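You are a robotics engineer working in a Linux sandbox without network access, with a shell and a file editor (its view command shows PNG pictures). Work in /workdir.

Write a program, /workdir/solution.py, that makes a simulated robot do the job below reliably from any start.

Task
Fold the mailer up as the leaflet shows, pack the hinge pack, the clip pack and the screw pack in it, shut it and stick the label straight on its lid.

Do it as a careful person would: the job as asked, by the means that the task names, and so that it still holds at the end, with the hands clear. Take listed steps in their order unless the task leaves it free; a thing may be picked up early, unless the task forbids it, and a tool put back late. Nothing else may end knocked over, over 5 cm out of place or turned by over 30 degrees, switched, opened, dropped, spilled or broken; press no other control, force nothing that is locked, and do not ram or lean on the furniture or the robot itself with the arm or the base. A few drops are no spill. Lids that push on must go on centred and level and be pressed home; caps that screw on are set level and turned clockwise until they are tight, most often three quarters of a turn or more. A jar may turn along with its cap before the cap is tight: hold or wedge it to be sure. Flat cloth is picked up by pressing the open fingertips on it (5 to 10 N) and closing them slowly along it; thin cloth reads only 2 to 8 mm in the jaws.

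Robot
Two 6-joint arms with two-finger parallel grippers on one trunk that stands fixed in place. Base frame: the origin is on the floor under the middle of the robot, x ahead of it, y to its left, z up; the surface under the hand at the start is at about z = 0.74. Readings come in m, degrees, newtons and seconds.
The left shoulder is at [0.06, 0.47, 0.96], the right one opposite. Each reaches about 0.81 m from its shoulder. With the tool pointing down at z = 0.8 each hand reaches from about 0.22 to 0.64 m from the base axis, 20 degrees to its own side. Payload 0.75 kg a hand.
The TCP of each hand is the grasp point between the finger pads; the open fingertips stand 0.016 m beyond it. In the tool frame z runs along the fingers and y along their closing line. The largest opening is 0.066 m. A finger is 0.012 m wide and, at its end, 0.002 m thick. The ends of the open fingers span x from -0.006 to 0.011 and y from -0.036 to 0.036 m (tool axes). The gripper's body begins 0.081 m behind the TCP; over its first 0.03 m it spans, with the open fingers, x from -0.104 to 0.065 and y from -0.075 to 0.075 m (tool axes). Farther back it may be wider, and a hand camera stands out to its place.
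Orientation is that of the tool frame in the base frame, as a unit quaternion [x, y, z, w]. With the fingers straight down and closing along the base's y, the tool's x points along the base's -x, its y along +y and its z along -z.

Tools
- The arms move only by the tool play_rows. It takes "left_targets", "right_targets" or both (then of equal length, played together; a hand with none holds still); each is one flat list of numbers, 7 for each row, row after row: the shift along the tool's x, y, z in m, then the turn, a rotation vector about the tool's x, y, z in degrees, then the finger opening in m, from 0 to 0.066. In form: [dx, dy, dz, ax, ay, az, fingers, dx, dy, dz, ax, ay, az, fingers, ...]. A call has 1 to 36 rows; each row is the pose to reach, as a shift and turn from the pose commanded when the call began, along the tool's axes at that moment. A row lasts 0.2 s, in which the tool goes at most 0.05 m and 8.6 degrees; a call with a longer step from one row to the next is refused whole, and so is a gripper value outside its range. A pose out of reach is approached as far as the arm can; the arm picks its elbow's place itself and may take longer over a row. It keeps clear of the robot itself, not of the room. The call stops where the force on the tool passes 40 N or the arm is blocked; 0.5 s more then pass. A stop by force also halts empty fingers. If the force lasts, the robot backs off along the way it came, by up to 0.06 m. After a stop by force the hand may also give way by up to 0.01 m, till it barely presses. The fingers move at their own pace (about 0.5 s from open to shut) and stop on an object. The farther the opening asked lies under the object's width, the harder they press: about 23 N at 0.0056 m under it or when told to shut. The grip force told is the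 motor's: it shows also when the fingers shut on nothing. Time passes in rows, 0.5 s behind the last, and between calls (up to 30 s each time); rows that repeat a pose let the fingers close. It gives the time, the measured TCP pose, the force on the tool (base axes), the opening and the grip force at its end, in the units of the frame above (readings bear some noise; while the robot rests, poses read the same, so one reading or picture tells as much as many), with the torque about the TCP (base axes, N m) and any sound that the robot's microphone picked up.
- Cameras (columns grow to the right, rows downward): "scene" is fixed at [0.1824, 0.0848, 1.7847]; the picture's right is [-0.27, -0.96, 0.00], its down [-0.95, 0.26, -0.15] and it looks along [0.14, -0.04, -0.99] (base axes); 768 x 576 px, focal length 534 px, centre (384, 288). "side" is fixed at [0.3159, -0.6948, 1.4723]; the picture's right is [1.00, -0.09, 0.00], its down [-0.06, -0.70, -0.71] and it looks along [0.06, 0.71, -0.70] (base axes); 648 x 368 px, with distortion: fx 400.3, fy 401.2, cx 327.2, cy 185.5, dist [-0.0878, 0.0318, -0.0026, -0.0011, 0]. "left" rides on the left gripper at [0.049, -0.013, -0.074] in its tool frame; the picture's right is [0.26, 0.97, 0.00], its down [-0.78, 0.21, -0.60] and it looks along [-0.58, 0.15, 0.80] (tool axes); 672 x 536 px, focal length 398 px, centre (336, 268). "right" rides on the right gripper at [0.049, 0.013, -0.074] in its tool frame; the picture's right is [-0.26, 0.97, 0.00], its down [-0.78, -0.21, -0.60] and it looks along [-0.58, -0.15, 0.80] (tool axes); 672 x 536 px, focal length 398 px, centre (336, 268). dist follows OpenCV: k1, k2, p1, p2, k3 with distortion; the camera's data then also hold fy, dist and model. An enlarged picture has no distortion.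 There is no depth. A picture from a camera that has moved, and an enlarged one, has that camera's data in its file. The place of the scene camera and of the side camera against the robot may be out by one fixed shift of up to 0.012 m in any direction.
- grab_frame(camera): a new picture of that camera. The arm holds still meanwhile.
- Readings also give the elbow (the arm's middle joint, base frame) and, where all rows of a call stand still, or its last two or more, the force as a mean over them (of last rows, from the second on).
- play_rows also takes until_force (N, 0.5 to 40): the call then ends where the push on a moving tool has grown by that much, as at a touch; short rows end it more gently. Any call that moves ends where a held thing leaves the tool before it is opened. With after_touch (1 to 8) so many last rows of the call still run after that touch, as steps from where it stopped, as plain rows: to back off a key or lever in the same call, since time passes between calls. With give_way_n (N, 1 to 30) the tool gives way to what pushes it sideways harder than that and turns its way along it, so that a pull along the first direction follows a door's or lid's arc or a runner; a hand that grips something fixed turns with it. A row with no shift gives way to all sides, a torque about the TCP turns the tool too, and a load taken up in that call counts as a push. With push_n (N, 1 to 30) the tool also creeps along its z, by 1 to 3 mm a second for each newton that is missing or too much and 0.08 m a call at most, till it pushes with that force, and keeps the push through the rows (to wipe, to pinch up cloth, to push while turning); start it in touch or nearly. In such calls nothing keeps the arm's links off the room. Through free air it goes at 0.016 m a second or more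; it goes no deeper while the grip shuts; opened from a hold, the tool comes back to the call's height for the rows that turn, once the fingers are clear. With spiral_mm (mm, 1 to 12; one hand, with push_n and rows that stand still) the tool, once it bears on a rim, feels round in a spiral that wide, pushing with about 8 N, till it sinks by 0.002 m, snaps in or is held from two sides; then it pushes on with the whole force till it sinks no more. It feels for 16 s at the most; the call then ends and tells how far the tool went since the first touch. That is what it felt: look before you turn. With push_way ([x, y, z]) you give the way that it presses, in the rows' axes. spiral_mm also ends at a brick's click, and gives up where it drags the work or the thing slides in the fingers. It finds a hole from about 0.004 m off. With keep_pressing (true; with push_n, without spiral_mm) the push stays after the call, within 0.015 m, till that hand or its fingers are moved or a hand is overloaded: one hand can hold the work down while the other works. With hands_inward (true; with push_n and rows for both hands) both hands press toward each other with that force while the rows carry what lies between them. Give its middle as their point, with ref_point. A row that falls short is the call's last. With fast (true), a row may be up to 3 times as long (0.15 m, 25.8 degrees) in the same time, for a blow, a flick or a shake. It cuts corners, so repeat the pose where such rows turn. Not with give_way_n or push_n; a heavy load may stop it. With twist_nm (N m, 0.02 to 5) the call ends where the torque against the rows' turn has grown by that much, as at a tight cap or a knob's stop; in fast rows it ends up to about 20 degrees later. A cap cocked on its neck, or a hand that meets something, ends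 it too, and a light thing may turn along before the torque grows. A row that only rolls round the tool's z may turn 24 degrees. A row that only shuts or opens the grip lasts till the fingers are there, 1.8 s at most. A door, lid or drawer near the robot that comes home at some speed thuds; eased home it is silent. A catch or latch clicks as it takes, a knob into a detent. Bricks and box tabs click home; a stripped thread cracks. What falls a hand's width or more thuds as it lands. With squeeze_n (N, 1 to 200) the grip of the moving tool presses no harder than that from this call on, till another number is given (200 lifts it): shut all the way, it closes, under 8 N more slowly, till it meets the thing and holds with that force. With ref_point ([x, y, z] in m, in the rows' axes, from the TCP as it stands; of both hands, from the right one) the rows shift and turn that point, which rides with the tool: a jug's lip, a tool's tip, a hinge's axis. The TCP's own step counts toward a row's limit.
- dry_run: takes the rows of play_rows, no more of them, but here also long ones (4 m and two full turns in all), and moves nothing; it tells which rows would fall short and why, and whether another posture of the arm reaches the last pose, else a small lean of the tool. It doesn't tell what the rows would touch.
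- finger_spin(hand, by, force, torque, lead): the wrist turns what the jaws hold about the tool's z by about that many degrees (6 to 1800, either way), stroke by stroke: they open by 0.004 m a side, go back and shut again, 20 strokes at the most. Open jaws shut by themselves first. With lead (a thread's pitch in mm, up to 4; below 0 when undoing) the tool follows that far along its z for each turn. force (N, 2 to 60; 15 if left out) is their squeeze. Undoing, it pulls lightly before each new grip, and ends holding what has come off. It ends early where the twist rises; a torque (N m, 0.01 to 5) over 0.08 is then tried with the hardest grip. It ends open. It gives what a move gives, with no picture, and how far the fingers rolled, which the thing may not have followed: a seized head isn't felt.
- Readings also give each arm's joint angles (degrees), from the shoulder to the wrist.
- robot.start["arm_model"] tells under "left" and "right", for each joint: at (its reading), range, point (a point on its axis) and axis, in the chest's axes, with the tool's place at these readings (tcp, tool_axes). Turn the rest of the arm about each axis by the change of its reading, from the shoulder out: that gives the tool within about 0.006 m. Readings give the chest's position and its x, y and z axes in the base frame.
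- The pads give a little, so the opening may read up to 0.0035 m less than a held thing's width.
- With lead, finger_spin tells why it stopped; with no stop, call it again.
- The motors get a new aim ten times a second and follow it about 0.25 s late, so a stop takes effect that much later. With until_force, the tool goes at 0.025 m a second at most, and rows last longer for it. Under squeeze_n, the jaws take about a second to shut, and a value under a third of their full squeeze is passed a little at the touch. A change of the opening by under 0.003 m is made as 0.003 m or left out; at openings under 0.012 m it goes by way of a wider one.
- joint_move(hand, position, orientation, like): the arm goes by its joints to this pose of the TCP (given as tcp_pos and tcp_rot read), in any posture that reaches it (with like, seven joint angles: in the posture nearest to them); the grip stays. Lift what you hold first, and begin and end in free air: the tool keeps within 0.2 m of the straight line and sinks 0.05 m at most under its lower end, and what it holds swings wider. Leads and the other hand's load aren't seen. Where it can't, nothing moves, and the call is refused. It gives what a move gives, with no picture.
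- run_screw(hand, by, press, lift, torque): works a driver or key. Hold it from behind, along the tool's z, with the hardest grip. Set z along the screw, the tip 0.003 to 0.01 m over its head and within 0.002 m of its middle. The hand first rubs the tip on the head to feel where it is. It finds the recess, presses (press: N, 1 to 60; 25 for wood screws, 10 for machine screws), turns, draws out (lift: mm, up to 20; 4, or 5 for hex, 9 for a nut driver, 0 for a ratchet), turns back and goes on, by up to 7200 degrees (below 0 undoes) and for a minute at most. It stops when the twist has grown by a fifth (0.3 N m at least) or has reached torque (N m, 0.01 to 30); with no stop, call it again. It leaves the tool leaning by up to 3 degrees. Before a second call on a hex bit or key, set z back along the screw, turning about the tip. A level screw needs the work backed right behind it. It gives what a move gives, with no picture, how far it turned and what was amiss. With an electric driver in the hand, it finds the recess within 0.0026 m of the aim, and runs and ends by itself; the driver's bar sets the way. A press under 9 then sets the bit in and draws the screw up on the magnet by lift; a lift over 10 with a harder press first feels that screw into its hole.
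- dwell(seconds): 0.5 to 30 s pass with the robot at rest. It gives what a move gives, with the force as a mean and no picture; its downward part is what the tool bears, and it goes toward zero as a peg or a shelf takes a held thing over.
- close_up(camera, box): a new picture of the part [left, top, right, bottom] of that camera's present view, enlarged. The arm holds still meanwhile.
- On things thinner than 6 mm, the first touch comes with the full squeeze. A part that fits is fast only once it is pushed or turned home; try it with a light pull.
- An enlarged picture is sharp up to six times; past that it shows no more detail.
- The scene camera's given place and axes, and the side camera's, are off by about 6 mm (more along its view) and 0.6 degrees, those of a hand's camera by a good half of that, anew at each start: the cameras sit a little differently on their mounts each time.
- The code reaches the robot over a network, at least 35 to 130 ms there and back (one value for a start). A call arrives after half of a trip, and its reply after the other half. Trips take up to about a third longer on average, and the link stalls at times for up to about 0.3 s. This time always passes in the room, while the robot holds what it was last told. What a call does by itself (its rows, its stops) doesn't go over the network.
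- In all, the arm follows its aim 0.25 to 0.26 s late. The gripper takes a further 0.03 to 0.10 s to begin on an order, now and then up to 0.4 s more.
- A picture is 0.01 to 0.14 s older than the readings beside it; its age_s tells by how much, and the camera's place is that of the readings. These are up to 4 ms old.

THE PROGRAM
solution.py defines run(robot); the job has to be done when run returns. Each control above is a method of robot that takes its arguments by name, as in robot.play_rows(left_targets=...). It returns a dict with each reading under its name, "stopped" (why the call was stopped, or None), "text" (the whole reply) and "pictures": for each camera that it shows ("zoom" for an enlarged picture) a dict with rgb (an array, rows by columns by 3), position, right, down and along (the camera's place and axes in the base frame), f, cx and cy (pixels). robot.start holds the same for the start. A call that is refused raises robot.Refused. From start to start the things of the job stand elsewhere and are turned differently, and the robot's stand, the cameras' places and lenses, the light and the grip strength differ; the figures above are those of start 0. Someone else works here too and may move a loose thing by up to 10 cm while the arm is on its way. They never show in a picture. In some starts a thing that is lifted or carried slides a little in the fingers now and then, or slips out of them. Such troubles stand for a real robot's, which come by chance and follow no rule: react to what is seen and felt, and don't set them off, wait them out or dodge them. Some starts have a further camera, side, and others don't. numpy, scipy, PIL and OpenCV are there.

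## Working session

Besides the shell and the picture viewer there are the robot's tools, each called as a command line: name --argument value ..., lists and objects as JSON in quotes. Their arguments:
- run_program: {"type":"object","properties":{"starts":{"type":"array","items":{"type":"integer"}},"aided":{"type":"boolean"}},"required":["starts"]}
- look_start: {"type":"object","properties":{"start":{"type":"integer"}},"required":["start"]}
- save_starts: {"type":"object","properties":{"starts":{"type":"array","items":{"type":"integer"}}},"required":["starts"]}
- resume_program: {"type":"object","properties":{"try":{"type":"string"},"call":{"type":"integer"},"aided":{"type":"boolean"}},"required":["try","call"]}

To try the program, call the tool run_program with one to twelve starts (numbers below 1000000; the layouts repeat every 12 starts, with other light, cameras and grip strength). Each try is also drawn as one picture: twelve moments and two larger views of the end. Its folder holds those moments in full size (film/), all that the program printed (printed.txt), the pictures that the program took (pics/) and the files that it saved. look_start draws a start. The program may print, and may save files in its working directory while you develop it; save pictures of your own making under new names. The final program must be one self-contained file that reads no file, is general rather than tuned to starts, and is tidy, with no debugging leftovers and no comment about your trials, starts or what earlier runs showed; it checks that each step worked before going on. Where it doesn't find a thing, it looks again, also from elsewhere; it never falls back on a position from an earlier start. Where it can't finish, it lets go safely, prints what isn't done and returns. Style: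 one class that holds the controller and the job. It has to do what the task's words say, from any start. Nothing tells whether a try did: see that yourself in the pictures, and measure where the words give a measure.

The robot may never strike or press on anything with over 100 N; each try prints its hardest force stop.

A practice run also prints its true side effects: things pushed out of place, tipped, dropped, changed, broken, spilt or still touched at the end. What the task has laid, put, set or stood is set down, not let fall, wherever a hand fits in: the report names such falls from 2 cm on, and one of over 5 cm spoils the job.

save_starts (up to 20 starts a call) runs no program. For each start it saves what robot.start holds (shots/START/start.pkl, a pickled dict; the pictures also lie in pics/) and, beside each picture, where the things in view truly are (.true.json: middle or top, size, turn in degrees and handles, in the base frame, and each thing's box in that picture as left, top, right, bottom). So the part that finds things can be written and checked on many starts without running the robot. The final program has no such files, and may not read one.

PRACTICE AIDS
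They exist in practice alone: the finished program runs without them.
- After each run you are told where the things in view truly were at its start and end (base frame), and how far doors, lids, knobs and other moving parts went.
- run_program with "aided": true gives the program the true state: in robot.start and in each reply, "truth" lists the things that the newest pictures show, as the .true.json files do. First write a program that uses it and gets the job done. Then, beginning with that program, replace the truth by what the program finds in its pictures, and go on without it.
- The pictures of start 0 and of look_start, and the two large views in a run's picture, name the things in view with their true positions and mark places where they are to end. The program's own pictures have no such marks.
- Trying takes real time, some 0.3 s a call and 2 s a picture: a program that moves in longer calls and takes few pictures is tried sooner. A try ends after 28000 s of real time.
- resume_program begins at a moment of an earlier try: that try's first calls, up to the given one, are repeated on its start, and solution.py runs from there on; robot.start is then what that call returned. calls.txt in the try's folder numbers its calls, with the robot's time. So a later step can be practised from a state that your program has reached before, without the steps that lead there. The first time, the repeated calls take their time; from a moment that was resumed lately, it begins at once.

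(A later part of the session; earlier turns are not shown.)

run_program --starts '[191,192,193,194,195,196,197,198,199,200,201,202]'

```text
start 191: the program ran to its end; ended at 1351 s after 777 calls; force stops 0; side effects: none; picture: runs/143_start191/film.png
truly, at the start (base frame, m): mailer middle [0.342, 0.01, 0.741], turned -81.0 degrees; hinge pack middle [0.405, 0.233, 0.748], turned 148.0 degrees; mailer inside top [0.346, 0.011, 0.743], turned -81.0 degrees; clip pack middle [0.309, 0.279, 0.748], turned -5.0 degrees; screw pack middle [0.574, 0.427, 0.748], turned 124.0 degrees; label middle [0.455, -0.428, 0.815], turned -66.0 degrees; mailer left inner wall middle [0.313, 0.195, 0.741], turned to 0.0 degrees (shut 90.0, open 0.0); mailer left back ear middle [0.403, 0.14, 0.741], turned to 0.0 degrees (shut 90.0, open 0.0); mailer left lid wing middle [0.486, 0.141, 0.741], turned to 0.0 degrees (shut 90.0, open 0.0); mailer left wall top middle [0.317, 0.165, 0.741], turned to 0.0 degrees (shut 90.0, open 0.0); mailer right front ear middle [0.282, -0.12, 0.741], turned to -0.0 degrees (shut 90.0, open 0.0); mailer front wall middle [0.262, -0.003, 0.741], turned to -0.0 degrees (shut 90.0, open 0.0); mailer left outer wall middle [0.322, 0.134, 0.741], turned to -0.0 degrees (shut 90.0, open 0.0); mailer right outer wall middle [0.362, -0.114, 0.741], turned to -0.0 degrees (shut 90.0, open 0.0); mailer right wall top middle [0.367, -0.145, 0.741], turned to 0.0 degrees (shut 90.0, open 0.0); mailer right inner wall middle [0.371, -0.175, 0.741], turned to 0.0 degrees (shut 90.0, open 0.0)
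truly, at the end (base frame, m): mailer middle [0.39, 0.045, 0.741], turned -86.0 degrees; hinge pack middle [0.397, -0.002, 0.751], turned -175.0 degrees; mailer inside top [0.394, 0.045, 0.743], turned -86.0 degrees; clip pack middle [0.392, 0.095, 0.751], turned -175.0 degrees; screw pack middle [0.398, 0.049, 0.751], turned -175.0 degrees; label middle [0.392, 0.025, 0.796], turned -86.0 degrees; label feeder middle [0.492, -0.411, 0.777], turned -66.0 degrees; mailer left wall top middle [0.383, 0.14, 0.796], turned to 93.7 degrees (shut 90.0, open 0.0); mailer left front ear middle [0.353, 0.137, 0.768], turned to 89.5 degrees (shut 90.0, open 0.0); mailer left outer wall middle [0.383, 0.143, 0.769], turned to 89.5 degrees (shut 90.0, open 0.0); mailer left inner wall middle [0.384, 0.136, 0.769], turned to 85.5 degrees (shut 90.0, open 0.0); mailer left lid wing middle [0.385, 0.128, 0.774], turned to 99.2 degrees (shut 90.0, open 0.0); mailer left back ear middle [0.413, 0.142, 0.767], turned to 89.5 degrees (shut 90.0, open 0.0); mailer right wall top middle [0.397, -0.05, 0.796], turned to 94.8 degrees (shut 90.0, open 0.0); mailer right front ear middle [0.367, -0.052, 0.768], turned to 89.5 degrees (shut 90.0, open 0.0); mailer lid middle [0.391, 0.045, 0.794], turned to 91.4 degrees (shut 90.0, open 0.0)
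truly, parts that move: mailer left inner wall turns from 90 (shut) to 0 (open) degrees: 0 at the start, 0 to 104.1 on the way, 85.5 at the end; mailer left back ear turns from 90 (shut) to 0 (open) degrees: 0 at the start, -29.3 to 143.3 on the way, 89.5 at the end; mailer left lid wing turns from 90 (shut) to 0 (open) degrees: 0 at the start, -0.7 to 166.6 on the way, 99.2 at the end; mailer left wall top turns from 90 (shut) to 0 (open) degrees: 0 at the start, 0 to 98.9 on the way, 93.7 at the end; mailer right front ear turns from 90 (shut) to 0 (open) degrees: -0 at the start, -60.9 to 163.8 on the way, 89.5 at the end; mailer front wall turns from 90 (shut) to 0 (open) degrees: -0 at the start, -0 to 155.5 on the way, 89.4 at the end; mailer left outer wall turns from 90 (shut) to 0 (open) degrees: -0 at the start, -0 to 93.1 on the way, 89.5 at the end; mailer right outer wall turns from 90 (shut) to 0 (open) degrees: -0 at the start, -0 to 90.5 on the way, 89.5 at the end

start 192: the program ran to its end; ended at 1470 s after 862 calls; force stops 0; side effects: none; picture: runs/143_start192/film.png
truly, at the start (base frame, m): mailer middle [0.317, 0.055, 0.741], turned -78.0 degrees; hinge pack middle [0.272, 0.342, 0.748], turned -142.0 degrees; mailer inside top [0.321, 0.055, 0.743], turned -78.0 degrees; clip pack middle [0.572, 0.273, 0.748], turned -105.0 degrees; screw pack middle [0.392, 0.306, 0.748], turned 17.0 degrees; label middle [0.461, -0.352, 0.815], turned -79.0 degrees; mailer right front ear middle [0.263, -0.078, 0.741], turned to -0.0 degrees (shut 90.0, open 0.0); mailer right outer wall middle [0.343, -0.069, 0.741], turned to -0.0 degrees (shut 90.0, open 0.0); mailer right wall top middle [0.35, -0.099, 0.741], turned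 to 0.0 degrees (shut 90.0, open 0.0); mailer front wall middle [0.238, 0.038, 0.741], turned to 0.0 degrees (shut 90.0, open 0.0); mailer left lid wing middle [0.454, 0.193, 0.741], turned to 0.0 degrees (shut 90.0, open 0.0); mailer right inner wall middle [0.356, -0.129, 0.741], turned to 0.0 degrees (shut 90.0, open 0.0); mailer left back ear middle [0.371, 0.187, 0.741], turned to 0.0 degrees (shut 90.0, open 0.0); mailer right back ear middle [0.42, -0.045, 0.741], turned to 0.0 degrees (shut 90.0, open 0.0); mailer back wall middle [0.397, 0.072, 0.741], turned to -0.0 degrees (shut 90.0, open 0.0); mailer left inner wall middle [0.278, 0.238, 0.741], turned to 0.0 degrees (shut 90.0, open 0.0)
truly, at the end (base frame, m): mailer middle [0.383, 0.032, 0.741], turned -90.0 degrees; hinge pack middle [0.395, 0.016, 0.751], turned -10.0 degrees; mailer inside top [0.387, 0.032, 0.743], turned -90.0 degrees; clip pack middle [0.39, 0.08, 0.751], turned 1.0 degrees; screw pack middle [0.389, 0.036, 0.768], turned -2.0 degrees; label middle [0.385, 0.011, 0.796], turned -90.0 degrees; label feeder middle [0.501, -0.344, 0.777], turned -79.0 degrees; mailer left wall top middle [0.383, 0.127, 0.796], turned to 94.6 degrees (shut 90.0, open 0.0); mailer left front ear middle [0.352, 0.127, 0.768], turned to 89.5 degrees (shut 90.0, open 0.0); mailer left outer wall middle [0.383, 0.13, 0.769], turned to 89.5 degrees (shut 90.0, open 0.0); mailer left inner wall middle [0.383, 0.123, 0.769], turned to 84.6 degrees (shut 90.0, open 0.0); mailer left lid wing middle [0.383, 0.118, 0.774], turned to 94.1 degrees (shut 90.0, open 0.0); mailer left back ear middle [0.413, 0.127, 0.767], turned to 89.5 degrees (shut 90.0, open 0.0); mailer right wall top middle [0.384, -0.063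, 0.796], turned to 93.8 degrees (shut 90.0, open 0.0); mailer right front ear middle [0.353, -0.063, 0.768], turned to 89.5 degrees (shut 90.0, open 0.0); mailer right outer wall middle [0.384, -0.067, 0.769], turned to 89.5 degrees (shut 90.0, open 0.0)
truly, parts that move: mailer right front ear turns from 90 (shut) to 0 (open) degrees: -0 at the start, -30.8 to 156.4 on the way, 89.5 at the end; mailer right outer wall turns from 90 (shut) to 0 (open) degrees: -0 at the start, -0 to 90.4 on the way, 89.5 at the end; mailer right wall top turns from 90 (shut) to 0 (open) degrees: 0 at the start, -0.8 to 99 on the way, 93.8 at the end; mailer front wall turns from 90 (shut) to 0 (open) degrees: 0 at the start, 0 to 147.5 on the way, 89.4 at the end; mailer left lid wing turns from 90 (shut) to 0 (open) degrees: 0 at the start, -0.4 to 164.6 on the way, 94.1 at the end; mailer right inner wall turns from 90 (shut) to 0 (open) degrees: 0 at the start, 0 to 99.1 on the way, 85.4 at the end; mailer left back ear turns from 90 (shut) to 0 (open) degrees: 0 at the start, -29.1 to 141 on the way, 89.5 at the end; mailer right back ear turns from 90 (shut) to 0 (open) degrees: 0 at the start, -29.1 to 147.8 on the way, 89.5 at the end

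start 193: the program ran to its end; ended at 1340 s after 729 calls; force stops 0; side effects: none; picture: runs/143_start193/film.png
truly, at the start (base frame, m): mailer middle [0.378, -0.066, 0.741], turned -108.0 degrees; hinge pack middle [0.285, 0.295, 0.748], turned 98.0 degrees; mailer inside top [0.382, -0.067, 0.743], turned -108.0 degrees; clip pack middle [0.409, 0.444, 0.748], turned 17.0 degrees; screw pack middle [0.445, 0.286, 0.748], turned 161.0 degrees; label middle [0.438, -0.335, 0.815], turned -117.0 degrees; mailer front wall middle [0.301, -0.041, 0.741], turned to 0.0 degrees (shut 90.0, open 0.0); mailer back wall middle [0.456, -0.092, 0.741], turned to -0.0 degrees (shut 90.0, open 0.0); mailer right front ear middle [0.265, -0.154, 0.741], turned to -0.0 degrees (shut 90.0, open 0.0); mailer right outer wall middle [0.339, -0.186, 0.741], turned to -0.0 degrees (shut 90.0, open 0.0); mailer left front ear middle [0.339, 0.071, 0.741], turned to -0.0 degrees (shut 90.0, open 0.0); mailer left outer wall middle [0.417, 0.054, 0.741], turned to -0.0 degrees (shut 90.0, open 0.0); mailer right wall top middle [0.33, -0.215, 0.741], turned to 0.0 degrees (shut 90.0, open 0.0); mailer right back ear middle [0.418, -0.204, 0.741], turned to 0.0 degrees (shut 90.0, open 0.0); mailer left wall top middle [0.427, 0.083, 0.741], turned to 0.0 degrees (shut 90.0, open 0.0); mailer left back ear middle [0.491, 0.022, 0.741], turned to 0.0 degrees (shut 90.0, open 0.0)
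truly, at the end (base frame, m): mailer middle [0.388, 0.042, 0.741], turned -89.0 degrees; hinge pack middle [0.393, -0.004, 0.751], turned 2.0 degrees; mailer inside top [0.392, 0.042, 0.743], turned -89.0 degrees; clip pack middle [0.391, 0.093, 0.751], turned -180.0 degrees; screw pack middle [0.392, 0.046, 0.751], turned 2.0 degrees; label middle [0.39, 0.022, 0.796], turned -88.0 degrees; label feeder middle [0.474, -0.354, 0.777], turned -117.0 degrees; mailer left wall top middle [0.386, 0.138, 0.796], turned to 93.4 degrees (shut 90.0, open 0.0); mailer left front ear middle [0.356, 0.137, 0.768], turned to 89.5 degrees (shut 90.0, open 0.0); mailer left outer wall middle [0.386, 0.141, 0.769], turned to 89.5 degrees (shut 90.0, open 0.0); mailer left inner wall middle [0.386, 0.134, 0.769], turned to 85.9 degrees (shut 90.0, open 0.0); mailer left lid wing middle [0.387, 0.128, 0.774], turned to 93.8 degrees (shut 90.0, open 0.0); mailer left back ear middle [0.416, 0.138, 0.767], turned to 89.5 degrees (shut 90.0, open 0.0); mailer right wall top middle [0.39, -0.053, 0.796], turned to 93.7 degrees (shut 90.0, open 0.0); mailer right front ear middle [0.359, -0.053, 0.768], turned to 89.5 degrees (shut 90.0, open 0.0); mailer right outer wall middle [0.39, -0.056, 0.769], turned to 89.5 degrees (shut 90.0, open 0.0)
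truly, parts that move: mailer front wall turns from 90 (shut) to 0 (open) degrees: 0 at the start, 0 to 152.8 on the way, 89.3 at the end; mailer back wall turns from 90 (shut) to 0 (open) degrees: -0 at the start, -0 to 147.6 on the way, 91.1 at the end; mailer right front ear turns from 90 (shut) to 0 (open) degrees: -0 at the start, -51.9 to 153.8 on the way, 89.5 at the end; mailer right outer wall turns from 90 (shut) to 0 (open) degrees: -0 at the start, -0.1 to 90.5 on the way, 89.5 at the end; mailer left front ear turns from 90 (shut) to 0 (open) degrees: -0 at the start, -51.9 to 154.7 on the way, 89.5 at the end; mailer left outer wall turns from 90 (shut) to 0 (open) degrees: -0 at the start, -0 to 93.6 on the way, 89.5 at the end; mailer right wall top turns from 90 (shut) to 0 (open) degrees: 0 at the start, -0.7 to 99.1 on the way, 93.7 at the end; mailer right back ear turns from 90 (shut) to 0 (open) degrees: 0 at the start, -27.5 to 155 on the way, 89.5 at the end

start 194: the program ran to its end; ended at 1383 s after 787 calls; force stops 0; side effects: none; picture: runs/143_start194/film.png
truly, at the start (base frame, m): mailer middle [0.362, 0.025, 0.741], turned -60.0 degrees; hinge pack middle [0.578, 0.421, 0.748], turned 56.0 degrees; mailer inside top [0.366, 0.027, 0.743], turned -60.0 degrees; clip pack middle [0.495, 0.289, 0.748], turned 142.0 degrees; screw pack middle [0.389, 0.27, 0.748], turned 108.0 degrees; label middle [0.368, -0.345, 0.815], turned -82.0 degrees; mailer front wall middle [0.292, -0.016, 0.741], turned to 0.0 degrees (shut 90.0, open 0.0); mailer right front ear middle [0.352, -0.118, 0.741], turned to -0.0 degrees (shut 90.0, open 0.0); mailer right outer wall middle [0.425, -0.084, 0.741], turned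 to -0.0 degrees (shut 90.0, open 0.0); mailer left front ear middle [0.234, 0.088, 0.741], turned to -0.0 degrees (shut 90.0, open 0.0); mailer right wall top middle [0.44, -0.111, 0.741], turned to 0.0 degrees (shut 90.0, open 0.0); mailer right inner wall middle [0.456, -0.137, 0.741], turned to 0.0 degrees (shut 90.0, open 0.0); mailer left outer wall middle [0.299, 0.134, 0.741], turned to -0.0 degrees (shut 90.0, open 0.0); mailer back wall middle [0.433, 0.066, 0.741], turned to -0.0 degrees (shut 90.0, open 0.0); mailer right back ear middle [0.491, -0.038, 0.741], turned to 0.0 degrees (shut 90.0, open 0.0); mailer left wall top middle [0.284, 0.161, 0.741], turned to 0.0 degrees (shut 90.0, open 0.0)
truly, at the end (base frame, m): mailer middle [0.396, 0.04, 0.741], turned -90.0 degrees; hinge pack middle [0.4, -0.007, 0.751], turned 0.0 degrees; mailer inside top [0.4, 0.04, 0.743], turned -90.0 degrees; clip pack middle [0.397, 0.092, 0.751], turned -1.0 degrees; screw pack middle [0.401, 0.044, 0.751], turned 0.0 degrees; label middle [0.398, 0.019, 0.796], turned -90.0 degrees; label feeder middle [0.408, -0.34, 0.777], turned -82.0 degrees; mailer left wall top middle [0.397, 0.136, 0.796], turned to 94.1 degrees (shut 90.0, open 0.0); mailer left front ear middle [0.366, 0.136, 0.768], turned to 89.5 degrees (shut 90.0, open 0.0); mailer left outer wall middle [0.397, 0.139, 0.769], turned to 89.5 degrees (shut 90.0, open 0.0); mailer left inner wall middle [0.397, 0.132, 0.769], turned to 85.2 degrees (shut 90.0, open 0.0); mailer left lid wing middle [0.397, 0.125, 0.774], turned to 96.1 degrees (shut 90.0, open 0.0); mailer left back ear middle [0.426, 0.135, 0.767], turned to 89.5 degrees (shut 90.0, open 0.0); mailer right wall top middle [0.395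, -0.055, 0.796], turned to 94.8 degrees (shut 90.0, open 0.0); mailer right front ear middle [0.365, -0.055, 0.768], turned to 89.5 degrees (shut 90.0, open 0.0); mailer right outer wall middle [0.395, -0.058, 0.769], turned to 89.5 degrees (shut 90.0, open 0.0)
truly, parts that move: mailer front wall turns from 90 (shut) to 0 (open) degrees: 0 at the start, 0 to 151.4 on the way, 89.4 at the end; mailer right front ear turns from 90 (shut) to 0 (open) degrees: -0 at the start, -46.7 to 156.4 on the way, 89.5 at the end; mailer right outer wall turns from 90 (shut) to 0 (open) degrees: -0 at the start, -0 to 90.4 on the way, 89.5 at the end; mailer left front ear turns from 90 (shut) to 0 (open) degrees: -0 at the start, -46.7 to 149.8 on the way, 89.5 at the end; mailer right wall top turns from 90 (shut) to 0 (open) degrees: 0 at the start, -0.8 to 99.2 on the way, 94.8 at the end; mailer right inner wall turns from 90 (shut) to 0 (open) degrees: 0 at the start, 0 to 99.6 on the way, 84.5 at the end; mailer left outer wall turns from 90 (shut) to 0 (open) degrees: -0 at the start, -0 to 94.1 on the way, 89.5 at the end; mailer back wall turns from 90 (shut) to 0 (open) degrees: -0 at the start, -0 to 145.9 on the way, 91 at the end

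start 195: the program ran to its end; ended at 1285 s after 721 calls; force stops 1, the hardest at 40 N; side effects: none; picture: runs/143_start195/film.png
truly, at the start (base frame, m): mailer middle [0.374, 0.008, 0.741], turned -57.0 degrees; hinge pack middle [0.638, 0.41, 0.748], turned 112.0 degrees; mailer inside top [0.378, 0.01, 0.743], turned -57.0 degrees; clip pack middle [0.365, 0.407, 0.748], turned 64.0 degrees; screw pack middle [0.53, 0.456, 0.748], turned 45.0 degrees; label middle [0.515, -0.35, 0.815], turned -95.0 degrees; mailer left lid wing middle [0.452, 0.186, 0.741], turned to 0.0 degrees (shut 90.0, open 0.0); mailer left back ear middle [0.377, 0.151, 0.741], turned to 0.0 degrees (shut 90.0, open 0.0); mailer front wall middle [0.306, -0.036, 0.741], turned to -0.0 degrees (shut 90.0, open 0.0); mailer left inner wall middle [0.272, 0.165, 0.741], turned to 0.0 degrees (shut 90.0, open 0.0); mailer left front ear middle [0.243, 0.064, 0.741], turned to -0.0 degrees (shut 90.0, open 0.0); mailer left wall top middle [0.289, 0.14, 0.741], turned to 0.0 degrees (shut 90.0, open 0.0); mailer left outer wall middle [0.306, 0.114, 0.741], turned to -0.0 degrees (shut 90.0, open 0.0); mailer right front ear middle [0.371, -0.135, 0.741], turned to -0.0 degrees (shut 90.0, open 0.0); mailer back wall middle [0.443, 0.053, 0.741], turned to -0.0 degrees (shut 90.0, open 0.0); mailer lid middle [0.51, 0.096, 0.741], turned to -0.0 degrees (shut 90.0, open 0.0)
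truly, at the end (base frame, m): mailer middle [0.392, 0.038, 0.741], turned -87.0 degrees; hinge pack middle [0.399, -0.012, 0.751], turned -175.0 degrees; mailer inside top [0.396, 0.039, 0.743], turned -87.0 degrees; clip pack middle [0.395, 0.095, 0.751], turned 0.0 degrees; screw pack middle [0.397, 0.043, 0.751], turned 5.0 degrees; label middle [0.391, 0.018, 0.796], turned -87.0 degrees; label feeder middle [0.555, -0.354, 0.777], turned -95.0 degrees; mailer left wall top middle [0.387, 0.133, 0.796], turned to 92.6 degrees (shut 90.0, open 0.0); mailer left front ear middle [0.356, 0.131, 0.768], turned to 89.5 degrees (shut 90.0, open 0.0); mailer left outer wall middle [0.386, 0.137, 0.769], turned to 89.5 degrees (shut 90.0, open 0.0); mailer left inner wall middle [0.387, 0.13, 0.769], turned to 86.7 degrees (shut 90.0, open 0.0); mailer left lid wing middle [0.388, 0.122, 0.774], turned to 99.9 degrees (shut 90.0, open 0.0); mailer left back ear middle [0.417, 0.135, 0.767], turned to 89.5 degrees (shut 90.0, open 0.0); mailer right wall top middle [0.398, -0.057, 0.796], turned to 93.7 degrees (shut 90.0, open 0.0); mailer right front ear middle [0.367, -0.058, 0.768], turned to 89.5 degrees (shut 90.0, open 0.0); mailer right outer wall middle [0.398, -0.06, 0.769], turned to 89.5 degrees (shut 90.0, open 0.0)
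truly, parts that move: mailer left lid wing turns from 90 (shut) to 0 (open) degrees: 0 at the start, -0.7 to 168.1 on the way, 99.9 at the end; mailer left back ear turns from 90 (shut) to 0 (open) degrees: 0 at the start, -26.6 to 143.2 on the way, 89.5 at the end; mailer front wall turns from 90 (shut) to 0 (open) degrees: -0 at the start, -0 to 157.4 on the way, 89.3 at the end; mailer left inner wall turns from 90 (shut) to 0 (open) degrees: 0 at the start, 0 to 108.3 on the way, 86.7 at the end; mailer left front ear turns from 90 (shut) to 0 (open) degrees: -0 at the start, -67.1 to 148.8 on the way, 89.5 at the end; mailer left wall top turns from 90 (shut) to 0 (open) degrees: 0 at the start, 0 to 98.7 on the way, 92.6 at the end; mailer left outer wall turns from 90 (shut) to 0 (open) degrees: -0 at the start, -0 to 92.9 on the way, 89.5 at the end; mailer right front ear turns from 90 (shut) to 0 (open) degrees: -0 at the start, -67.1 to 159.1 on the way, 89.5 at the end

start 196: the program ran to its end; ended at 1383 s after 801 calls; force stops 0; side effects: none; picture: runs/143_start196/film.png
truly, at the start (base frame, m): mailer middle [0.445, 0.052, 0.741], turned 132.0 degrees; hinge pack middle [0.326, 0.297, 0.748], turned 48.0 degrees; mailer inside top [0.442, 0.049, 0.743], turned 132.0 degrees; clip pack middle [0.466, 0.257, 0.748], turned -32.0 degrees; screw pack middle [0.52, 0.369, 0.748], turned -151.0 degrees; label middle [0.499, -0.4, 0.815], turned -89.0 degrees; mailer lid middle [0.324, -0.056, 0.741], turned to -0.0 degrees (shut 90.0, open 0.0); mailer left lid wing middle [0.395, -0.136, 0.741], turned to 0.0 degrees (shut 90.0, open 0.0); mailer back wall middle [0.384, -0.002, 0.741], turned to -0.0 degrees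 (shut 90.0, open 0.0); mailer tuck flap middle [0.268, -0.107, 0.741], turned to -0.0 degrees (shut 90.0, open 0.0); mailer left back ear middle [0.464, -0.09, 0.741], turned to 0.0 degrees (shut 90.0, open 0.0); mailer right lid wing middle [0.252, 0.023, 0.741], turned to 0.0 degrees (shut 90.0, open 0.0); mailer right back ear middle [0.306, 0.087, 0.741], turned to 0.0 degrees (shut 90.0, open 0.0); mailer right front ear middle [0.425, 0.194, 0.741], turned to -0.0 degrees (shut 90.0, open 0.0); mailer left outer wall middle [0.529, -0.042, 0.741], turned to -0.0 degrees (shut 90.0, open 0.0); mailer left wall top middle [0.549, -0.065, 0.741], turned to 0.0 degrees (shut 90.0, open 0.0)
truly, at the end (base frame, m): mailer middle [0.392, 0.041, 0.741], turned -88.0 degrees; hinge pack middle [0.397, -0.005, 0.751], turned -178.0 degrees; mailer inside top [0.396, 0.041, 0.743], turned -88.0 degrees; clip pack middle [0.391, 0.093, 0.751], turned -178.0 degrees; screw pack middle [0.4, 0.045, 0.751], turned -178.0 degrees; label middle [0.395, 0.021, 0.796], turned -88.0 degrees; label feeder middle [0.539, -0.399, 0.777], turned -89.0 degrees; mailer left wall top middle [0.388, 0.136, 0.796], turned to 93.4 degrees (shut 90.0, open 0.0); mailer left front ear middle [0.357, 0.135, 0.768], turned to 89.5 degrees (shut 90.0, open 0.0); mailer left outer wall middle [0.388, 0.139, 0.769], turned to 89.5 degrees (shut 90.0, open 0.0); mailer left inner wall middle [0.388, 0.132, 0.769], turned to 85.9 degrees (shut 90.0, open 0.0); mailer left lid wing middle [0.389, 0.127, 0.774], turned to 92.3 degrees (shut 90.0, open 0.0); mailer left back ear middle [0.418, 0.137, 0.767], turned to 89.5 degrees (shut 90.0, open 0.0); mailer right wall top middle [0.396, -0.054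, 0.796], turned to 93.7 degrees (shut 90.0, open 0.0); mailer right front ear middle [0.365, -0.055, 0.768], turned to 89.5 degrees (shut 90.0, open 0.0); mailer right outer wall middle [0.396, -0.057, 0.769], turned to 89.5 degrees (shut 90.0, open 0.0)
truly, parts that move: mailer lid turns from 90 (shut) to 0 (open) degrees: -0 at the start, -4.9 to 91.5 on the way, 91.4 at the end; mailer left lid wing turns from 90 (shut) to 0 (open) degrees: 0 at the start, 0 to 162.4 on the way, 92.3 at the end; mailer back wall turns from 90 (shut) to 0 (open) degrees: -0 at the start, -0.1 to 146.6 on the way, 91.2 at the end; mailer tuck flap turns from 90 (shut) to 0 (open) degrees: -0 at the start, -0.9 to 115.8 on the way, 88.1 at the end; mailer left back ear turns from 90 (shut) to 0 (open) degrees: 0 at the start, -24.6 to 141.4 on the way, 89.5 at the end; mailer right lid wing turns from 90 (shut) to 0 (open) degrees: 0 at the start, 0 to 168.8 on the way, 97.5 at the end; mailer right back ear turns from 90 (shut) to 0 (open) degrees: 0 at the start, -24.6 to 149.3 on the way, 89.5 at the end; mailer right front ear turns from 90 (shut) to 0 (open) degrees: -0 at the start, -52.3 to 155.9 on the way, 89.5 at the end

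start 197: the program ran to its end; ended at 1338 s after 803 calls; force stops 0; side effects: none; picture: runs/143_start197/film.png
truly, at the start (base frame, m): mailer middle [0.425, -0.042, 0.741], turned 75.0 degrees; hinge pack middle [0.348, 0.477, 0.748], turned 92.0 degrees; mailer inside top [0.421, -0.041, 0.743], turned 75.0 degrees; clip pack middle [0.49, 0.266, 0.748], turned -87.0 degrees; screw pack middle [0.505, 0.356, 0.748], turned -62.0 degrees; label middle [0.528, -0.341, 0.815], turned -76.0 degrees; mailer right inner wall middle [0.474, 0.139, 0.741], turned to 0.0 degrees (shut 90.0, open 0.0); mailer right wall top middle [0.466, 0.109, 0.741], turned to 0.0 degrees (shut 90.0, open 0.0); mailer right back ear middle [0.378, 0.093, 0.741], turned to 0.0 degrees (shut 90.0, open 0.0); mailer lid middle [0.269, 0.0, 0.741], turned to -0.0 degrees (shut 90.0, open 0.0); mailer back wall middle [0.346, -0.021, 0.741], turned to -0.0 degrees (shut 90.0, open 0.0); mailer left lid wing middle [0.241, -0.104, 0.741], turned to 0.0 degrees (shut 90.0, open 0.0); mailer right lid wing middle [0.296, 0.103, 0.741], turned to 0.0 degrees (shut 90.0, open 0.0); mailer right outer wall middle [0.458, 0.08, 0.741], turned to -0.0 degrees (shut 90.0, open 0.0); mailer left back ear middle [0.317, -0.136, 0.741], turned to 0.0 degrees (shut 90.0, open 0.0); mailer tuck flap middle [0.196, 0.019, 0.741], turned to -0.0 degrees (shut 90.0, open 0.0)
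truly, at the end (base frame, m): mailer middle [0.398, 0.049, 0.741], turned -86.0 degrees; hinge pack middle [0.407, 0.003, 0.751], turned 7.0 degrees; mailer inside top [0.402, 0.049, 0.743], turned -86.0 degrees; clip pack middle [0.4, 0.105, 0.751], turned -178.0 degrees; screw pack middle [0.402, 0.055, 0.751], turned -176.0 degrees; label middle [0.396, 0.028, 0.796], turned -85.0 degrees; mailer left wall top middle [0.391, 0.144, 0.796], turned to 94.7 degrees (shut 90.0, open 0.0); mailer left front ear middle [0.36, 0.141, 0.768], turned to 89.5 degrees (shut 90.0, open 0.0); mailer left outer wall middle [0.391, 0.147, 0.769], turned to 89.5 degrees (shut 90.0, open 0.0); label feeder middle [0.567, -0.331, 0.777], turned -76.0 degrees; mailer left inner wall middle [0.391, 0.14, 0.769], turned to 84.6 degrees (shut 90.0, open 0.0); mailer left lid wing middle [0.392, 0.135, 0.774], turned to 91.9 degrees (shut 90.0, open 0.0); mailer left back ear middle [0.421, 0.146, 0.767], turned to 89.5 degrees (shut 90.0, open 0.0); mailer lid middle [0.398, 0.049, 0.794], turned to 91.4 degrees (shut 90.0, open 0.0); mailer right wall top middle [0.404, -0.046, 0.796], turned to 93.9 degrees (shut 90.0, open 0.0); mailer front wall middle [0.344, 0.045, 0.769], turned to 89.3 degrees (shut 90.0, open 0.0)
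truly, parts that move: mailer right inner wall turns from 90 (shut) to 0 (open) degrees: 0 at the start, 0 to 109.8 on the way, 85.3 at the end; mailer right wall top turns from 90 (shut) to 0 (open) degrees: 0 at the start, -0.8 to 98.1 on the way, 93.9 at the end; mailer right back ear turns from 90 (shut) to 0 (open) degrees: 0 at the start, -27.8 to 162.5 on the way, 89.5 at the end; mailer lid turns from 90 (shut) to 0 (open) degrees: -0 at the start, -5.4 to 91.5 on the way, 91.4 at the end; mailer back wall turns from 90 (shut) to 0 (open) degrees: -0 at the start, -0 to 147.8 on the way, 91.1 at the end; mailer left lid wing turns from 90 (shut) to 0 (open) degrees: 0 at the start, -0.5 to 163.1 on the way, 91.9 at the end; mailer right lid wing turns from 90 (shut) to 0 (open) degrees: 0 at the start, -1.6 to 172 on the way, 99.3 at the end; mailer right outer wall turns from 90 (shut) to 0 (open) degrees: -0 at the start, -0 to 90.6 on the way, 89.5 at the end

start 198: the program ran to its end; ended at 1455 s after 833 calls; force stops 0; side effects: none; picture: runs/143_start198/film.png
truly, at the start (base frame, m): mailer middle [0.508, 0.097, 0.741], turned 86.0 degrees; hinge pack middle [0.343, 0.304, 0.748], turned 1.0 degrees; mailer inside top [0.504, 0.098, 0.743], turned 86.0 degrees; clip pack middle [0.611, 0.439, 0.748], turned -79.0 degrees; screw pack middle [0.447, 0.422, 0.748], turned -105.0 degrees; label middle [0.46, -0.365, 0.815], turned -56.0 degrees; mailer right inner wall middle [0.52, 0.284, 0.741], turned to 0.0 degrees (shut 90.0, open 0.0); mailer left lid wing middle [0.339, 0.001, 0.741], turned to 0.0 degrees (shut 90.0, open 0.0); mailer right wall top middle [0.518, 0.254, 0.741], turned to 0.0 degrees (shut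 90.0, open 0.0); mailer right back ear middle [0.436, 0.221, 0.741], turned to 0.0 degrees (shut 90.0, open 0.0); mailer right outer wall middle [0.516, 0.223, 0.741], turned to -0.0 degrees (shut 90.0, open 0.0); mailer tuck flap middle [0.271, 0.113, 0.741], turned to -0.0 degrees (shut 90.0, open 0.0); mailer right lid wing middle [0.353, 0.215, 0.741], turned to 0.0 degrees (shut 90.0, open 0.0); mailer left back ear middle [0.42, -0.016, 0.741], turned to 0.0 degrees (shut 90.0, open 0.0); mailer lid middle [0.347, 0.108, 0.741], turned to -0.0 degrees (shut 90.0, open 0.0); mailer right front ear middle [0.595, 0.211, 0.741], turned to -0.0 degrees (shut 90.0, open 0.0)
truly, at the end (base frame, m): mailer middle [0.396, 0.035, 0.741], turned -87.0 degrees; hinge pack middle [0.405, -0.014, 0.751], turned -176.0 degrees; mailer inside top [0.4, 0.035, 0.743], turned -87.0 degrees; clip pack middle [0.397, 0.087, 0.751], turned 1.0 degrees; screw pack middle [0.397, 0.037, 0.751], turned -177.0 degrees; label middle [0.399, 0.015, 0.796], turned -87.0 degrees; label feeder middle [0.493, -0.343, 0.777], turned -56.0 degrees; mailer left wall top middle [0.391, 0.13, 0.796], turned to 92.7 degrees (shut 90.0, open 0.0); mailer left front ear middle [0.36, 0.128, 0.768], turned to 89.5 degrees (shut 90.0, open 0.0); mailer left outer wall middle [0.391, 0.133, 0.769], turned to 89.5 degrees (shut 90.0, open 0.0); mailer left inner wall middle [0.391, 0.126, 0.769], turned to 86.5 degrees (shut 90.0, open 0.0); mailer left lid wing middle [0.392, 0.121, 0.774], turned to 91.7 degrees (shut 90.0, open 0.0); mailer left back ear middle [0.421, 0.131, 0.767], turned to 89.5 degrees (shut 90.0, open 0.0); mailer right wall top middle [0.402, -0.06, 0.796], turned to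 93.7 degrees (shut 90.0, open 0.0); mailer right front ear middle [0.371, -0.062, 0.768], turned to 89.5 degrees (shut 90.0, open 0.0); mailer right outer wall middle [0.402, -0.064, 0.769], turned to 89.5 degrees (shut 90.0, open 0.0)
truly, parts that move: mailer right inner wall turns from 90 (shut) to 0 (open) degrees: 0 at the start, 0 to 110.2 on the way, 85.6 at the end; mailer left lid wing turns from 90 (shut) to 0 (open) degrees: 0 at the start, -0.1 to 161.9 on the way, 91.7 at the end; mailer right wall top turns from 90 (shut) to 0 (open) degrees: 0 at the start, -1.2 to 99.1 on the way, 93.7 at the end; mailer right back ear turns from 90 (shut) to 0 (open) degrees: 0 at the start, -26.4 to 149.2 on the way, 89.5 at the end; mailer right outer wall turns from 90 (shut) to 0 (open) degrees: -0 at the start, -0 to 90.5 on the way, 89.5 at the end; mailer tuck flap turns from 90 (shut) to 0 (open) degrees: -0 at the start, -0 to 115 on the way, 88 at the end; mailer right lid wing turns from 90 (shut) to 0 (open) degrees: 0 at the start, 0 to 172 on the way, 99.5 at the end; mailer left back ear turns from 90 (shut) to 0 (open) degrees: 0 at the start, -26.4 to 138.5 on the way, 89.5 at the end

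start 199: the program ran to its end; ended at 1318 s after 743 calls; force stops 0; side effects: none; picture: runs/143_start199/film.png
truly, at the start (base frame, m): mailer middle [0.354, -0.072, 0.741], turned -92.0 degrees; hinge pack middle [0.525, 0.358, 0.748], turned 7.0 degrees; mailer inside top [0.358, -0.073, 0.743], turned -92.0 degrees; clip pack middle [0.441, 0.27, 0.748], turned 37.0 degrees; screw pack middle [0.287, 0.274, 0.748], turned -92.0 degrees; label middle [0.457, -0.408, 0.815], turned -115.0 degrees; mailer left inner wall middle [0.361, 0.115, 0.741], turned to 0.0 degrees (shut 90.0, open 0.0); mailer left wall top middle [0.36, 0.084, 0.741], turned to 0.0 degrees (shut 90.0, open 0.0); mailer left outer wall middle [0.359, 0.053, 0.741], turned to -0.0 degrees (shut 90.0, open 0.0); mailer left back ear middle [0.438, 0.043, 0.741], turned to 0.0 degrees (shut 90.0, open 0.0); mailer front wall middle [0.273, -0.07, 0.741], turned to 0.0 degrees (shut 90.0, open 0.0); mailer left front ear middle [0.278, 0.049, 0.741], turned to -0.0 degrees (shut 90.0, open 0.0); mailer back wall middle [0.436, -0.075, 0.741], turned to -0.0 degrees (shut 90.0, open 0.0); mailer right outer wall middle [0.349, -0.198, 0.741], turned to -0.0 degrees (shut 90.0, open 0.0); mailer left lid wing middle [0.52, 0.029, 0.741], turned to 0.0 degrees (shut 90.0, open 0.0); mailer right front ear middle [0.27, -0.188, 0.741], turned to -0.0 degrees (shut 90.0, open 0.0)
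truly, at the end (base frame, m): mailer middle [0.396, 0.031, 0.741], turned -91.0 degrees; hinge pack middle [0.404, -0.014, 0.751], turned 0.0 degrees; mailer inside top [0.4, 0.031, 0.743], turned -91.0 degrees; clip pack middle [0.402, 0.085, 0.751], turned -2.0 degrees; screw pack middle [0.399, 0.038, 0.751], turned 179.0 degrees; label middle [0.396, 0.008, 0.796], turned -91.0 degrees; label feeder middle [0.494, -0.426, 0.777], turned -115.0 degrees; mailer left wall top middle [0.398, 0.126, 0.796], turned to 93.4 degrees (shut 90.0, open 0.0); mailer left front ear middle [0.367, 0.127, 0.768], turned to 89.5 degrees (shut 90.0, open 0.0); mailer left outer wall middle [0.398, 0.129, 0.769], turned to 89.5 degrees (shut 90.0, open 0.0); mailer left inner wall middle [0.398, 0.122, 0.769], turned to 85.9 degrees (shut 90.0, open 0.0); mailer left lid wing middle [0.398, 0.115, 0.774], turned to 97.6 degrees (shut 90.0, open 0.0); mailer left back ear middle [0.428, 0.125, 0.767], turned to 89.5 degrees (shut 90.0, open 0.0); mailer right wall top middle [0.394, -0.064, 0.796], turned to 94.8 degrees (shut 90.0, open 0.0); mailer right front ear middle [0.363, -0.064, 0.768], turned to 89.5 degrees (shut 90.0, open 0.0); mailer right outer wall middle [0.394, -0.068, 0.769], turned to 89.5 degrees (shut 90.0, open 0.0)
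truly, parts that move: mailer left inner wall turns from 90 (shut) to 0 (open) degrees: 0 at the start, 0 to 109.7 on the way, 85.9 at the end; mailer left wall top turns from 90 (shut) to 0 (open) degrees: 0 at the start, -1.3 to 98.8 on the way, 93.4 at the end; mailer left outer wall turns from 90 (shut) to 0 (open) degrees: -0 at the start, -0 to 94.5 on the way, 89.5 at the end; mailer left back ear turns from 90 (shut) to 0 (open) degrees: 0 at the start, -48.8 to 143 on the way, 89.5 at the end; mailer front wall turns from 90 (shut) to 0 (open) degrees: 0 at the start, 0 to 148.6 on the way, 89.4 at the end; mailer left front ear turns from 90 (shut) to 0 (open) degrees: -0 at the start, -35.7 to 156.2 on the way, 89.5 at the end; mailer back wall turns from 90 (shut) to 0 (open) degrees: -0 at the start, -0 to 144.2 on the way, 91 at the end; mailer right outer wall turns from 90 (shut) to 0 (open) degrees: -0 at the start, -0 to 90.5 on the way, 89.5 at the end

start 200: the program ran to its end; ended at 1436 s after 803 calls; force stops 0; side effects: none; picture: runs/143_start200/film.png
truly, at the start (base frame, m): mailer middle [0.362, 0.046, 0.741], turned -106.0 degrees; hinge pack middle [0.403, 0.446, 0.748], turned 23.0 degrees; mailer inside top [0.365, 0.045, 0.743], turned -106.0 degrees; clip pack middle [0.505, 0.281, 0.748], turned -174.0 degrees; screw pack middle [0.555, 0.214, 0.748], turned 92.0 degrees; label middle [0.396, -0.329, 0.815], turned -90.0 degrees; mailer right front ear middle [0.253, -0.047, 0.741], turned to -0.0 degrees (shut 90.0, open 0.0); mailer right outer wall middle [0.328, -0.076, 0.741], turned to -0.0 degrees (shut 90.0, open 0.0); mailer front wall middle [0.283, 0.067, 0.741], turned to 0.0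 degrees (shut 90.0, open 0.0); mailer right wall top middle [0.32, -0.106, 0.741], turned to 0.0 degrees (shut 90.0, open 0.0); mailer left front ear middle [0.316, 0.181, 0.741], turned to -0.0 degrees (shut 90.0, open 0.0); mailer left wall top middle [0.404, 0.197, 0.741], turned to 0.0 degrees (shut 90.0, open 0.0); mailer left inner wall middle [0.412, 0.226, 0.741], turned to 0.0 degrees (shut 90.0, open 0.0); mailer right inner wall middle [0.311, -0.135, 0.741], turned to 0.0 degrees (shut 90.0, open 0.0); mailer left outer wall middle [0.395, 0.167, 0.741], turned to -0.0 degrees (shut 90.0, open 0.0); mailer right back ear middle [0.407, -0.09, 0.741], turned to 0.0 degrees (shut 90.0, open 0.0)
truly, at the end (base frame, m): mailer middle [0.382, 0.044, 0.741], turned -90.0 degrees; hinge pack middle [0.39, -0.002, 0.751], turned -178.0 degrees; mailer inside top [0.386, 0.044, 0.743], turned -90.0 degrees; clip pack middle [0.387, 0.097, 0.751], turned 179.0 degrees; screw pack middle [0.39, 0.049, 0.751], turned 1.0 degrees; label middle [0.383, 0.021, 0.796], turned -90.0 degrees; label feeder middle [0.436, -0.329, 0.777], turned -90.0 degrees; mailer left wall top middle [0.382, 0.139, 0.796], turned to 93.3 degrees (shut 90.0, open 0.0); mailer left front ear middle [0.351, 0.139, 0.768], turned to 89.5 degrees (shut 90.0, open 0.0); mailer left outer wall middle [0.382, 0.143, 0.769], turned to 89.5 degrees (shut 90.0, open 0.0); mailer left inner wall middle [0.382, 0.135, 0.769], turned to 86.0 degrees (shut 90.0, open 0.0); mailer left lid wing middle [0.383, 0.129, 0.774], turned to 94.5 degrees (shut 90.0, open 0.0); mailer left back ear middle [0.412, 0.139, 0.767], turned to 89.5 degrees (shut 90.0, open 0.0); mailer right wall top middle [0.382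, -0.051, 0.796], turned to 94.0 degrees (shut 90.0, open 0.0); mailer right front ear middle [0.351, -0.051, 0.768], turned to 89.5 degrees (shut 90.0, open 0.0); mailer right outer wall middle [0.382, -0.055, 0.769], turned to 89.5 degrees (shut 90.0, open 0.0)
truly, parts that move: mailer right front ear turns from 90 (shut) to 0 (open) degrees: -0 at the start, -62.2 to 167.5 on the way, 89.5 at the end; mailer right outer wall turns from 90 (shut) to 0 (open) degrees: -0 at the start, -0 to 90.6 on the way, 89.5 at the end; mailer front wall turns from 90 (shut) to 0 (open) degrees: 0 at the start, 0 to 155.9 on the way, 89.4 at the end; mailer right wall top turns from 90 (shut) to 0 (open) degrees: 0 at the start, -1.2 to 98.8 on the way, 94 at the end; mailer left front ear turns from 90 (shut) to 0 (open) degrees: -0 at the start, -62.2 to 155.7 on the way, 89.5 at the end; mailer left wall top turns from 90 (shut) to 0 (open) degrees: 0 at the start, 0 to 95 on the way, 93.3 at the end; mailer left inner wall turns from 90 (shut) to 0 (open) degrees: 0 at the start, 0 to 109.9 on the way, 86 at the end; mailer right inner wall turns from 90 (shut) to 0 (open) degrees: 0 at the start, 0 to 109.1 on the way, 85.3 at the end

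start 201: the program ran to its end; ended at 1339 s after 756 calls; force stops 0; side effects: none; picture: runs/143_start201/film.png
truly, at the start (base frame, m): mailer middle [0.315, -0.093, 0.741], turned -113.0 degrees; hinge pack middle [0.574, 0.249, 0.748], turned 100.0 degrees; mailer inside top [0.319, -0.094, 0.743], turned -113.0 degrees; clip pack middle [0.352, 0.274, 0.748], turned 154.0 degrees; screw pack middle [0.239, 0.28, 0.748], turned -44.0 degrees; label middle [0.536, -0.411, 0.815], turned -113.0 degrees; mailer left inner wall middle [0.389, 0.079, 0.741], turned to 0.0 degrees (shut 90.0, open 0.0); mailer left wall top middle [0.377, 0.052, 0.741], turned to 0.0 degrees (shut 90.0, open 0.0); mailer right outer wall middle [0.266, -0.209, 0.741], turned to -0.0 degrees (shut 90.0, open 0.0); mailer back wall middle [0.39, -0.125, 0.741], turned to -0.0 degrees (shut 90.0, open 0.0); mailer right back ear middle [0.342, -0.233, 0.741], turned to 0.0 degrees (shut 90.0, open 0.0); mailer right wall top middle [0.254, -0.237, 0.741], turned to 0.0 degrees (shut 90.0, open 0.0); mailer left front ear middle [0.288, 0.048, 0.741], turned to -0.0 degrees (shut 90.0, open 0.0); mailer front wall middle [0.241, -0.061, 0.741], turned to 0.0 degrees (shut 90.0, open 0.0); mailer right front ear middle [0.195, -0.17, 0.741], turned to -0.0 degrees (shut 90.0, open 0.0); mailer left outer wall middle [0.365, 0.023, 0.741], turned to -0.0 degrees (shut 90.0, open 0.0)
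truly, at the end (base frame, m): mailer middle [0.394, 0.043, 0.741], turned -90.0 degrees; hinge pack middle [0.402, -0.004, 0.751], turned 1.0 degrees; mailer inside top [0.398, 0.043, 0.743], turned -90.0 degrees; clip pack middle [0.399, 0.096, 0.751], turned 0.0 degrees; screw pack middle [0.401, 0.048, 0.751], turned -180.0 degrees; label middle [0.393, 0.023, 0.796], turned -90.0 degrees; mailer left wall top middle [0.394, 0.139, 0.796], turned to 94.7 degrees (shut 90.0, open 0.0); mailer left front ear middle [0.363, 0.138, 0.768], turned to 89.5 degrees (shut 90.0, open 0.0); mailer left outer wall middle [0.394, 0.142, 0.769], turned to 89.5 degrees (shut 90.0, open 0.0); label feeder middle [0.573, -0.427, 0.777], turned -113.0 degrees; mailer left inner wall middle [0.394, 0.135, 0.769], turned to 84.6 degrees (shut 90.0, open 0.0); mailer left lid wing middle [0.394, 0.129, 0.774], turned to 93.7 degrees (shut 90.0, open 0.0); mailer left back ear middle [0.424, 0.138, 0.767], turned to 89.5 degrees (shut 90.0, open 0.0); mailer right wall top middle [0.393, -0.052, 0.796], turned to 93.4 degrees (shut 90.0, open 0.0); mailer lid middle [0.394, 0.043, 0.794], turned to 91.5 degrees (shut 90.0, open 0.0); mailer front wall middle [0.339, 0.043, 0.769], turned to 89.4 degrees (shut 90.0, open 0.0)
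truly, parts that move: mailer left inner wall turns from 90 (shut) to 0 (open) degrees: 0 at the start, 0 to 109.4 on the way, 84.6 at the end; mailer left wall top turns from 90 (shut) to 0 (open) degrees: 0 at the start, 0 to 99 on the way, 94.7 at the end; mailer right outer wall turns from 90 (shut) to 0 (open) degrees: -0 at the start, -0.1 to 90.6 on the way, 89.5 at the end; mailer back wall turns from 90 (shut) to 0 (open) degrees: -0 at the start, -0.1 to 144 on the way, 91 at the end; mailer right back ear turns from 90 (shut) to 0 (open) degrees: 0 at the start, -41.7 to 156.2 on the way, 89.5 at the end; mailer right wall top turns from 90 (shut) to 0 (open) degrees: 0 at the start, -0.6 to 98.9 on the way, 93.4 at the end; mailer left front ear turns from 90 (shut) to 0 (open) degrees: -0 at the start, -52 to 151 on the way, 89.5 at the end; mailer front wall turns from 90 (shut) to 0 (open) degrees: 0 at the start, 0 to 152.8 on the way, 89.4 at the end

start 202: the program ran to its end; ended at 1489 s after 904 calls; force stops 0; side effects: none; picture: runs/143_start202/film.png
truly, at the start (base frame, m): mailer middle [0.409, -0.11, 0.741], turned 58.0 degrees; hinge pack middle [0.45, 0.251, 0.748], turned -151.0 degrees; mailer inside top [0.406, -0.108, 0.743], turned 58.0 degrees; clip pack middle [0.342, 0.339, 0.748], turned -58.0 degrees; screw pack middle [0.627, 0.353, 0.748], turned -71.0 degrees; label middle [0.432, -0.352, 0.815], turned -99.0 degrees; mailer right lid wing middle [0.327, 0.066, 0.741], turned to 0.0 degrees (shut 90.0, open 0.0); mailer right back ear middle [0.403, 0.033, 0.741], turned to 0.0 degrees (shut 90.0, open 0.0); mailer back wall middle [0.339, -0.067, 0.741], turned to -0.0 degrees (shut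 90.0, open 0.0); mailer left back ear middle [0.278, -0.169, 0.741], turned to 0.0 degrees (shut 90.0, open 0.0); mailer left outer wall middle [0.343, -0.217, 0.741], turned to -0.0 degrees (shut 90.0, open 0.0); mailer right inner wall middle [0.507, 0.049, 0.741], turned to 0.0 degrees (shut 90.0, open 0.0); mailer left wall top middle [0.326, -0.243, 0.741], turned to 0.0 degrees (shut 90.0, open 0.0); mailer left lid wing middle [0.215, -0.116, 0.741], turned to 0.0 degrees (shut 90.0, open 0.0); mailer lid middle [0.272, -0.025, 0.741], turned to -0.0 degrees (shut 90.0, open 0.0); mailer right wall top middle [0.491, 0.023, 0.741], turned to 0.0 degrees (shut 90.0, open 0.0)
truly, at the end (base frame, m): mailer middle [0.394, 0.039, 0.741], turned -88.0 degrees; hinge pack middle [0.402, -0.01, 0.751], turned -177.0 degrees; clip pack middle [0.391, 0.088, 0.751], turned -178.0 degrees; screw pack middle [0.4, 0.04, 0.751], turned 3.0 degrees; label middle [0.395, 0.017, 0.796], turned -87.0 degrees; label feeder middle [0.472, -0.358, 0.777], turned -99.0 degrees; mailer left wall top middle [0.39, 0.134, 0.796], turned to 93.3 degrees (shut 90.0, open 0.0); mailer left front ear middle [0.359, 0.133, 0.768], turned to 89.5 degrees (shut 90.0, open 0.0); mailer left outer wall middle [0.389, 0.138, 0.769], turned to 89.5 degrees (shut 90.0, open 0.0); mailer left inner wall middle [0.39, 0.131, 0.769], turned to 85.9 degrees (shut 90.0, open 0.0); mailer left lid wing middle [0.391, 0.123, 0.775], turned to 100.5 degrees (shut 90.0, open 0.0); mailer left back ear middle [0.419, 0.135, 0.767], turned to 89.5 degrees (shut 90.0, open 0.0); mailer right wall top middle [0.398, -0.056, 0.796], turned to 94.0 degrees (shut 90.0, open 0.0); mailer right front ear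 middle [0.367, -0.057, 0.768], turned to 89.5 degrees (shut 90.0, open 0.0); mailer right outer wall middle [0.398, -0.059, 0.769], turned to 89.5 degrees (shut 90.0, open 0.0); mailer lid middle [0.394, 0.039, 0.794], turned to 91.5 degrees (shut 90.0, open 0.0)
truly, parts that move: mailer right lid wing turns from 90 (shut) to 0 (open) degrees: 0 at the start, -0.5 to 171.2 on the way, 100.1 at the end; mailer right back ear turns from 90 (shut) to 0 (open) degrees: 0 at the start, -26.9 to 158.2 on the way, 89.5 at the end; mailer back wall turns from 90 (shut) to 0 (open) degrees: -0 at the start, -0 to 147.3 on the way, 91 at the end; mailer left back ear turns from 90 (shut) to 0 (open) degrees: 0 at the start, -26.9 to 141.5 on the way, 89.5 at the end; mailer left outer wall turns from 90 (shut) to 0 (open) degrees: -0 at the start, -0 to 94.4 on the way, 89.5 at the end; mailer right inner wall turns from 90 (shut) to 0 (open) degrees: 0 at the start, 0 to 103.4 on the way, 85.3 at the end; mailer left wall top turns from 90 (shut) to 0 (open) degrees: 0 at the start, -1.3 to 98.5 on the way, 93.3 at the end; mailer left lid wing turns from 90 (shut) to 0 (open) degrees: 0 at the start, -0.8 to 168.6 on the way, 100.5 at the end
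```

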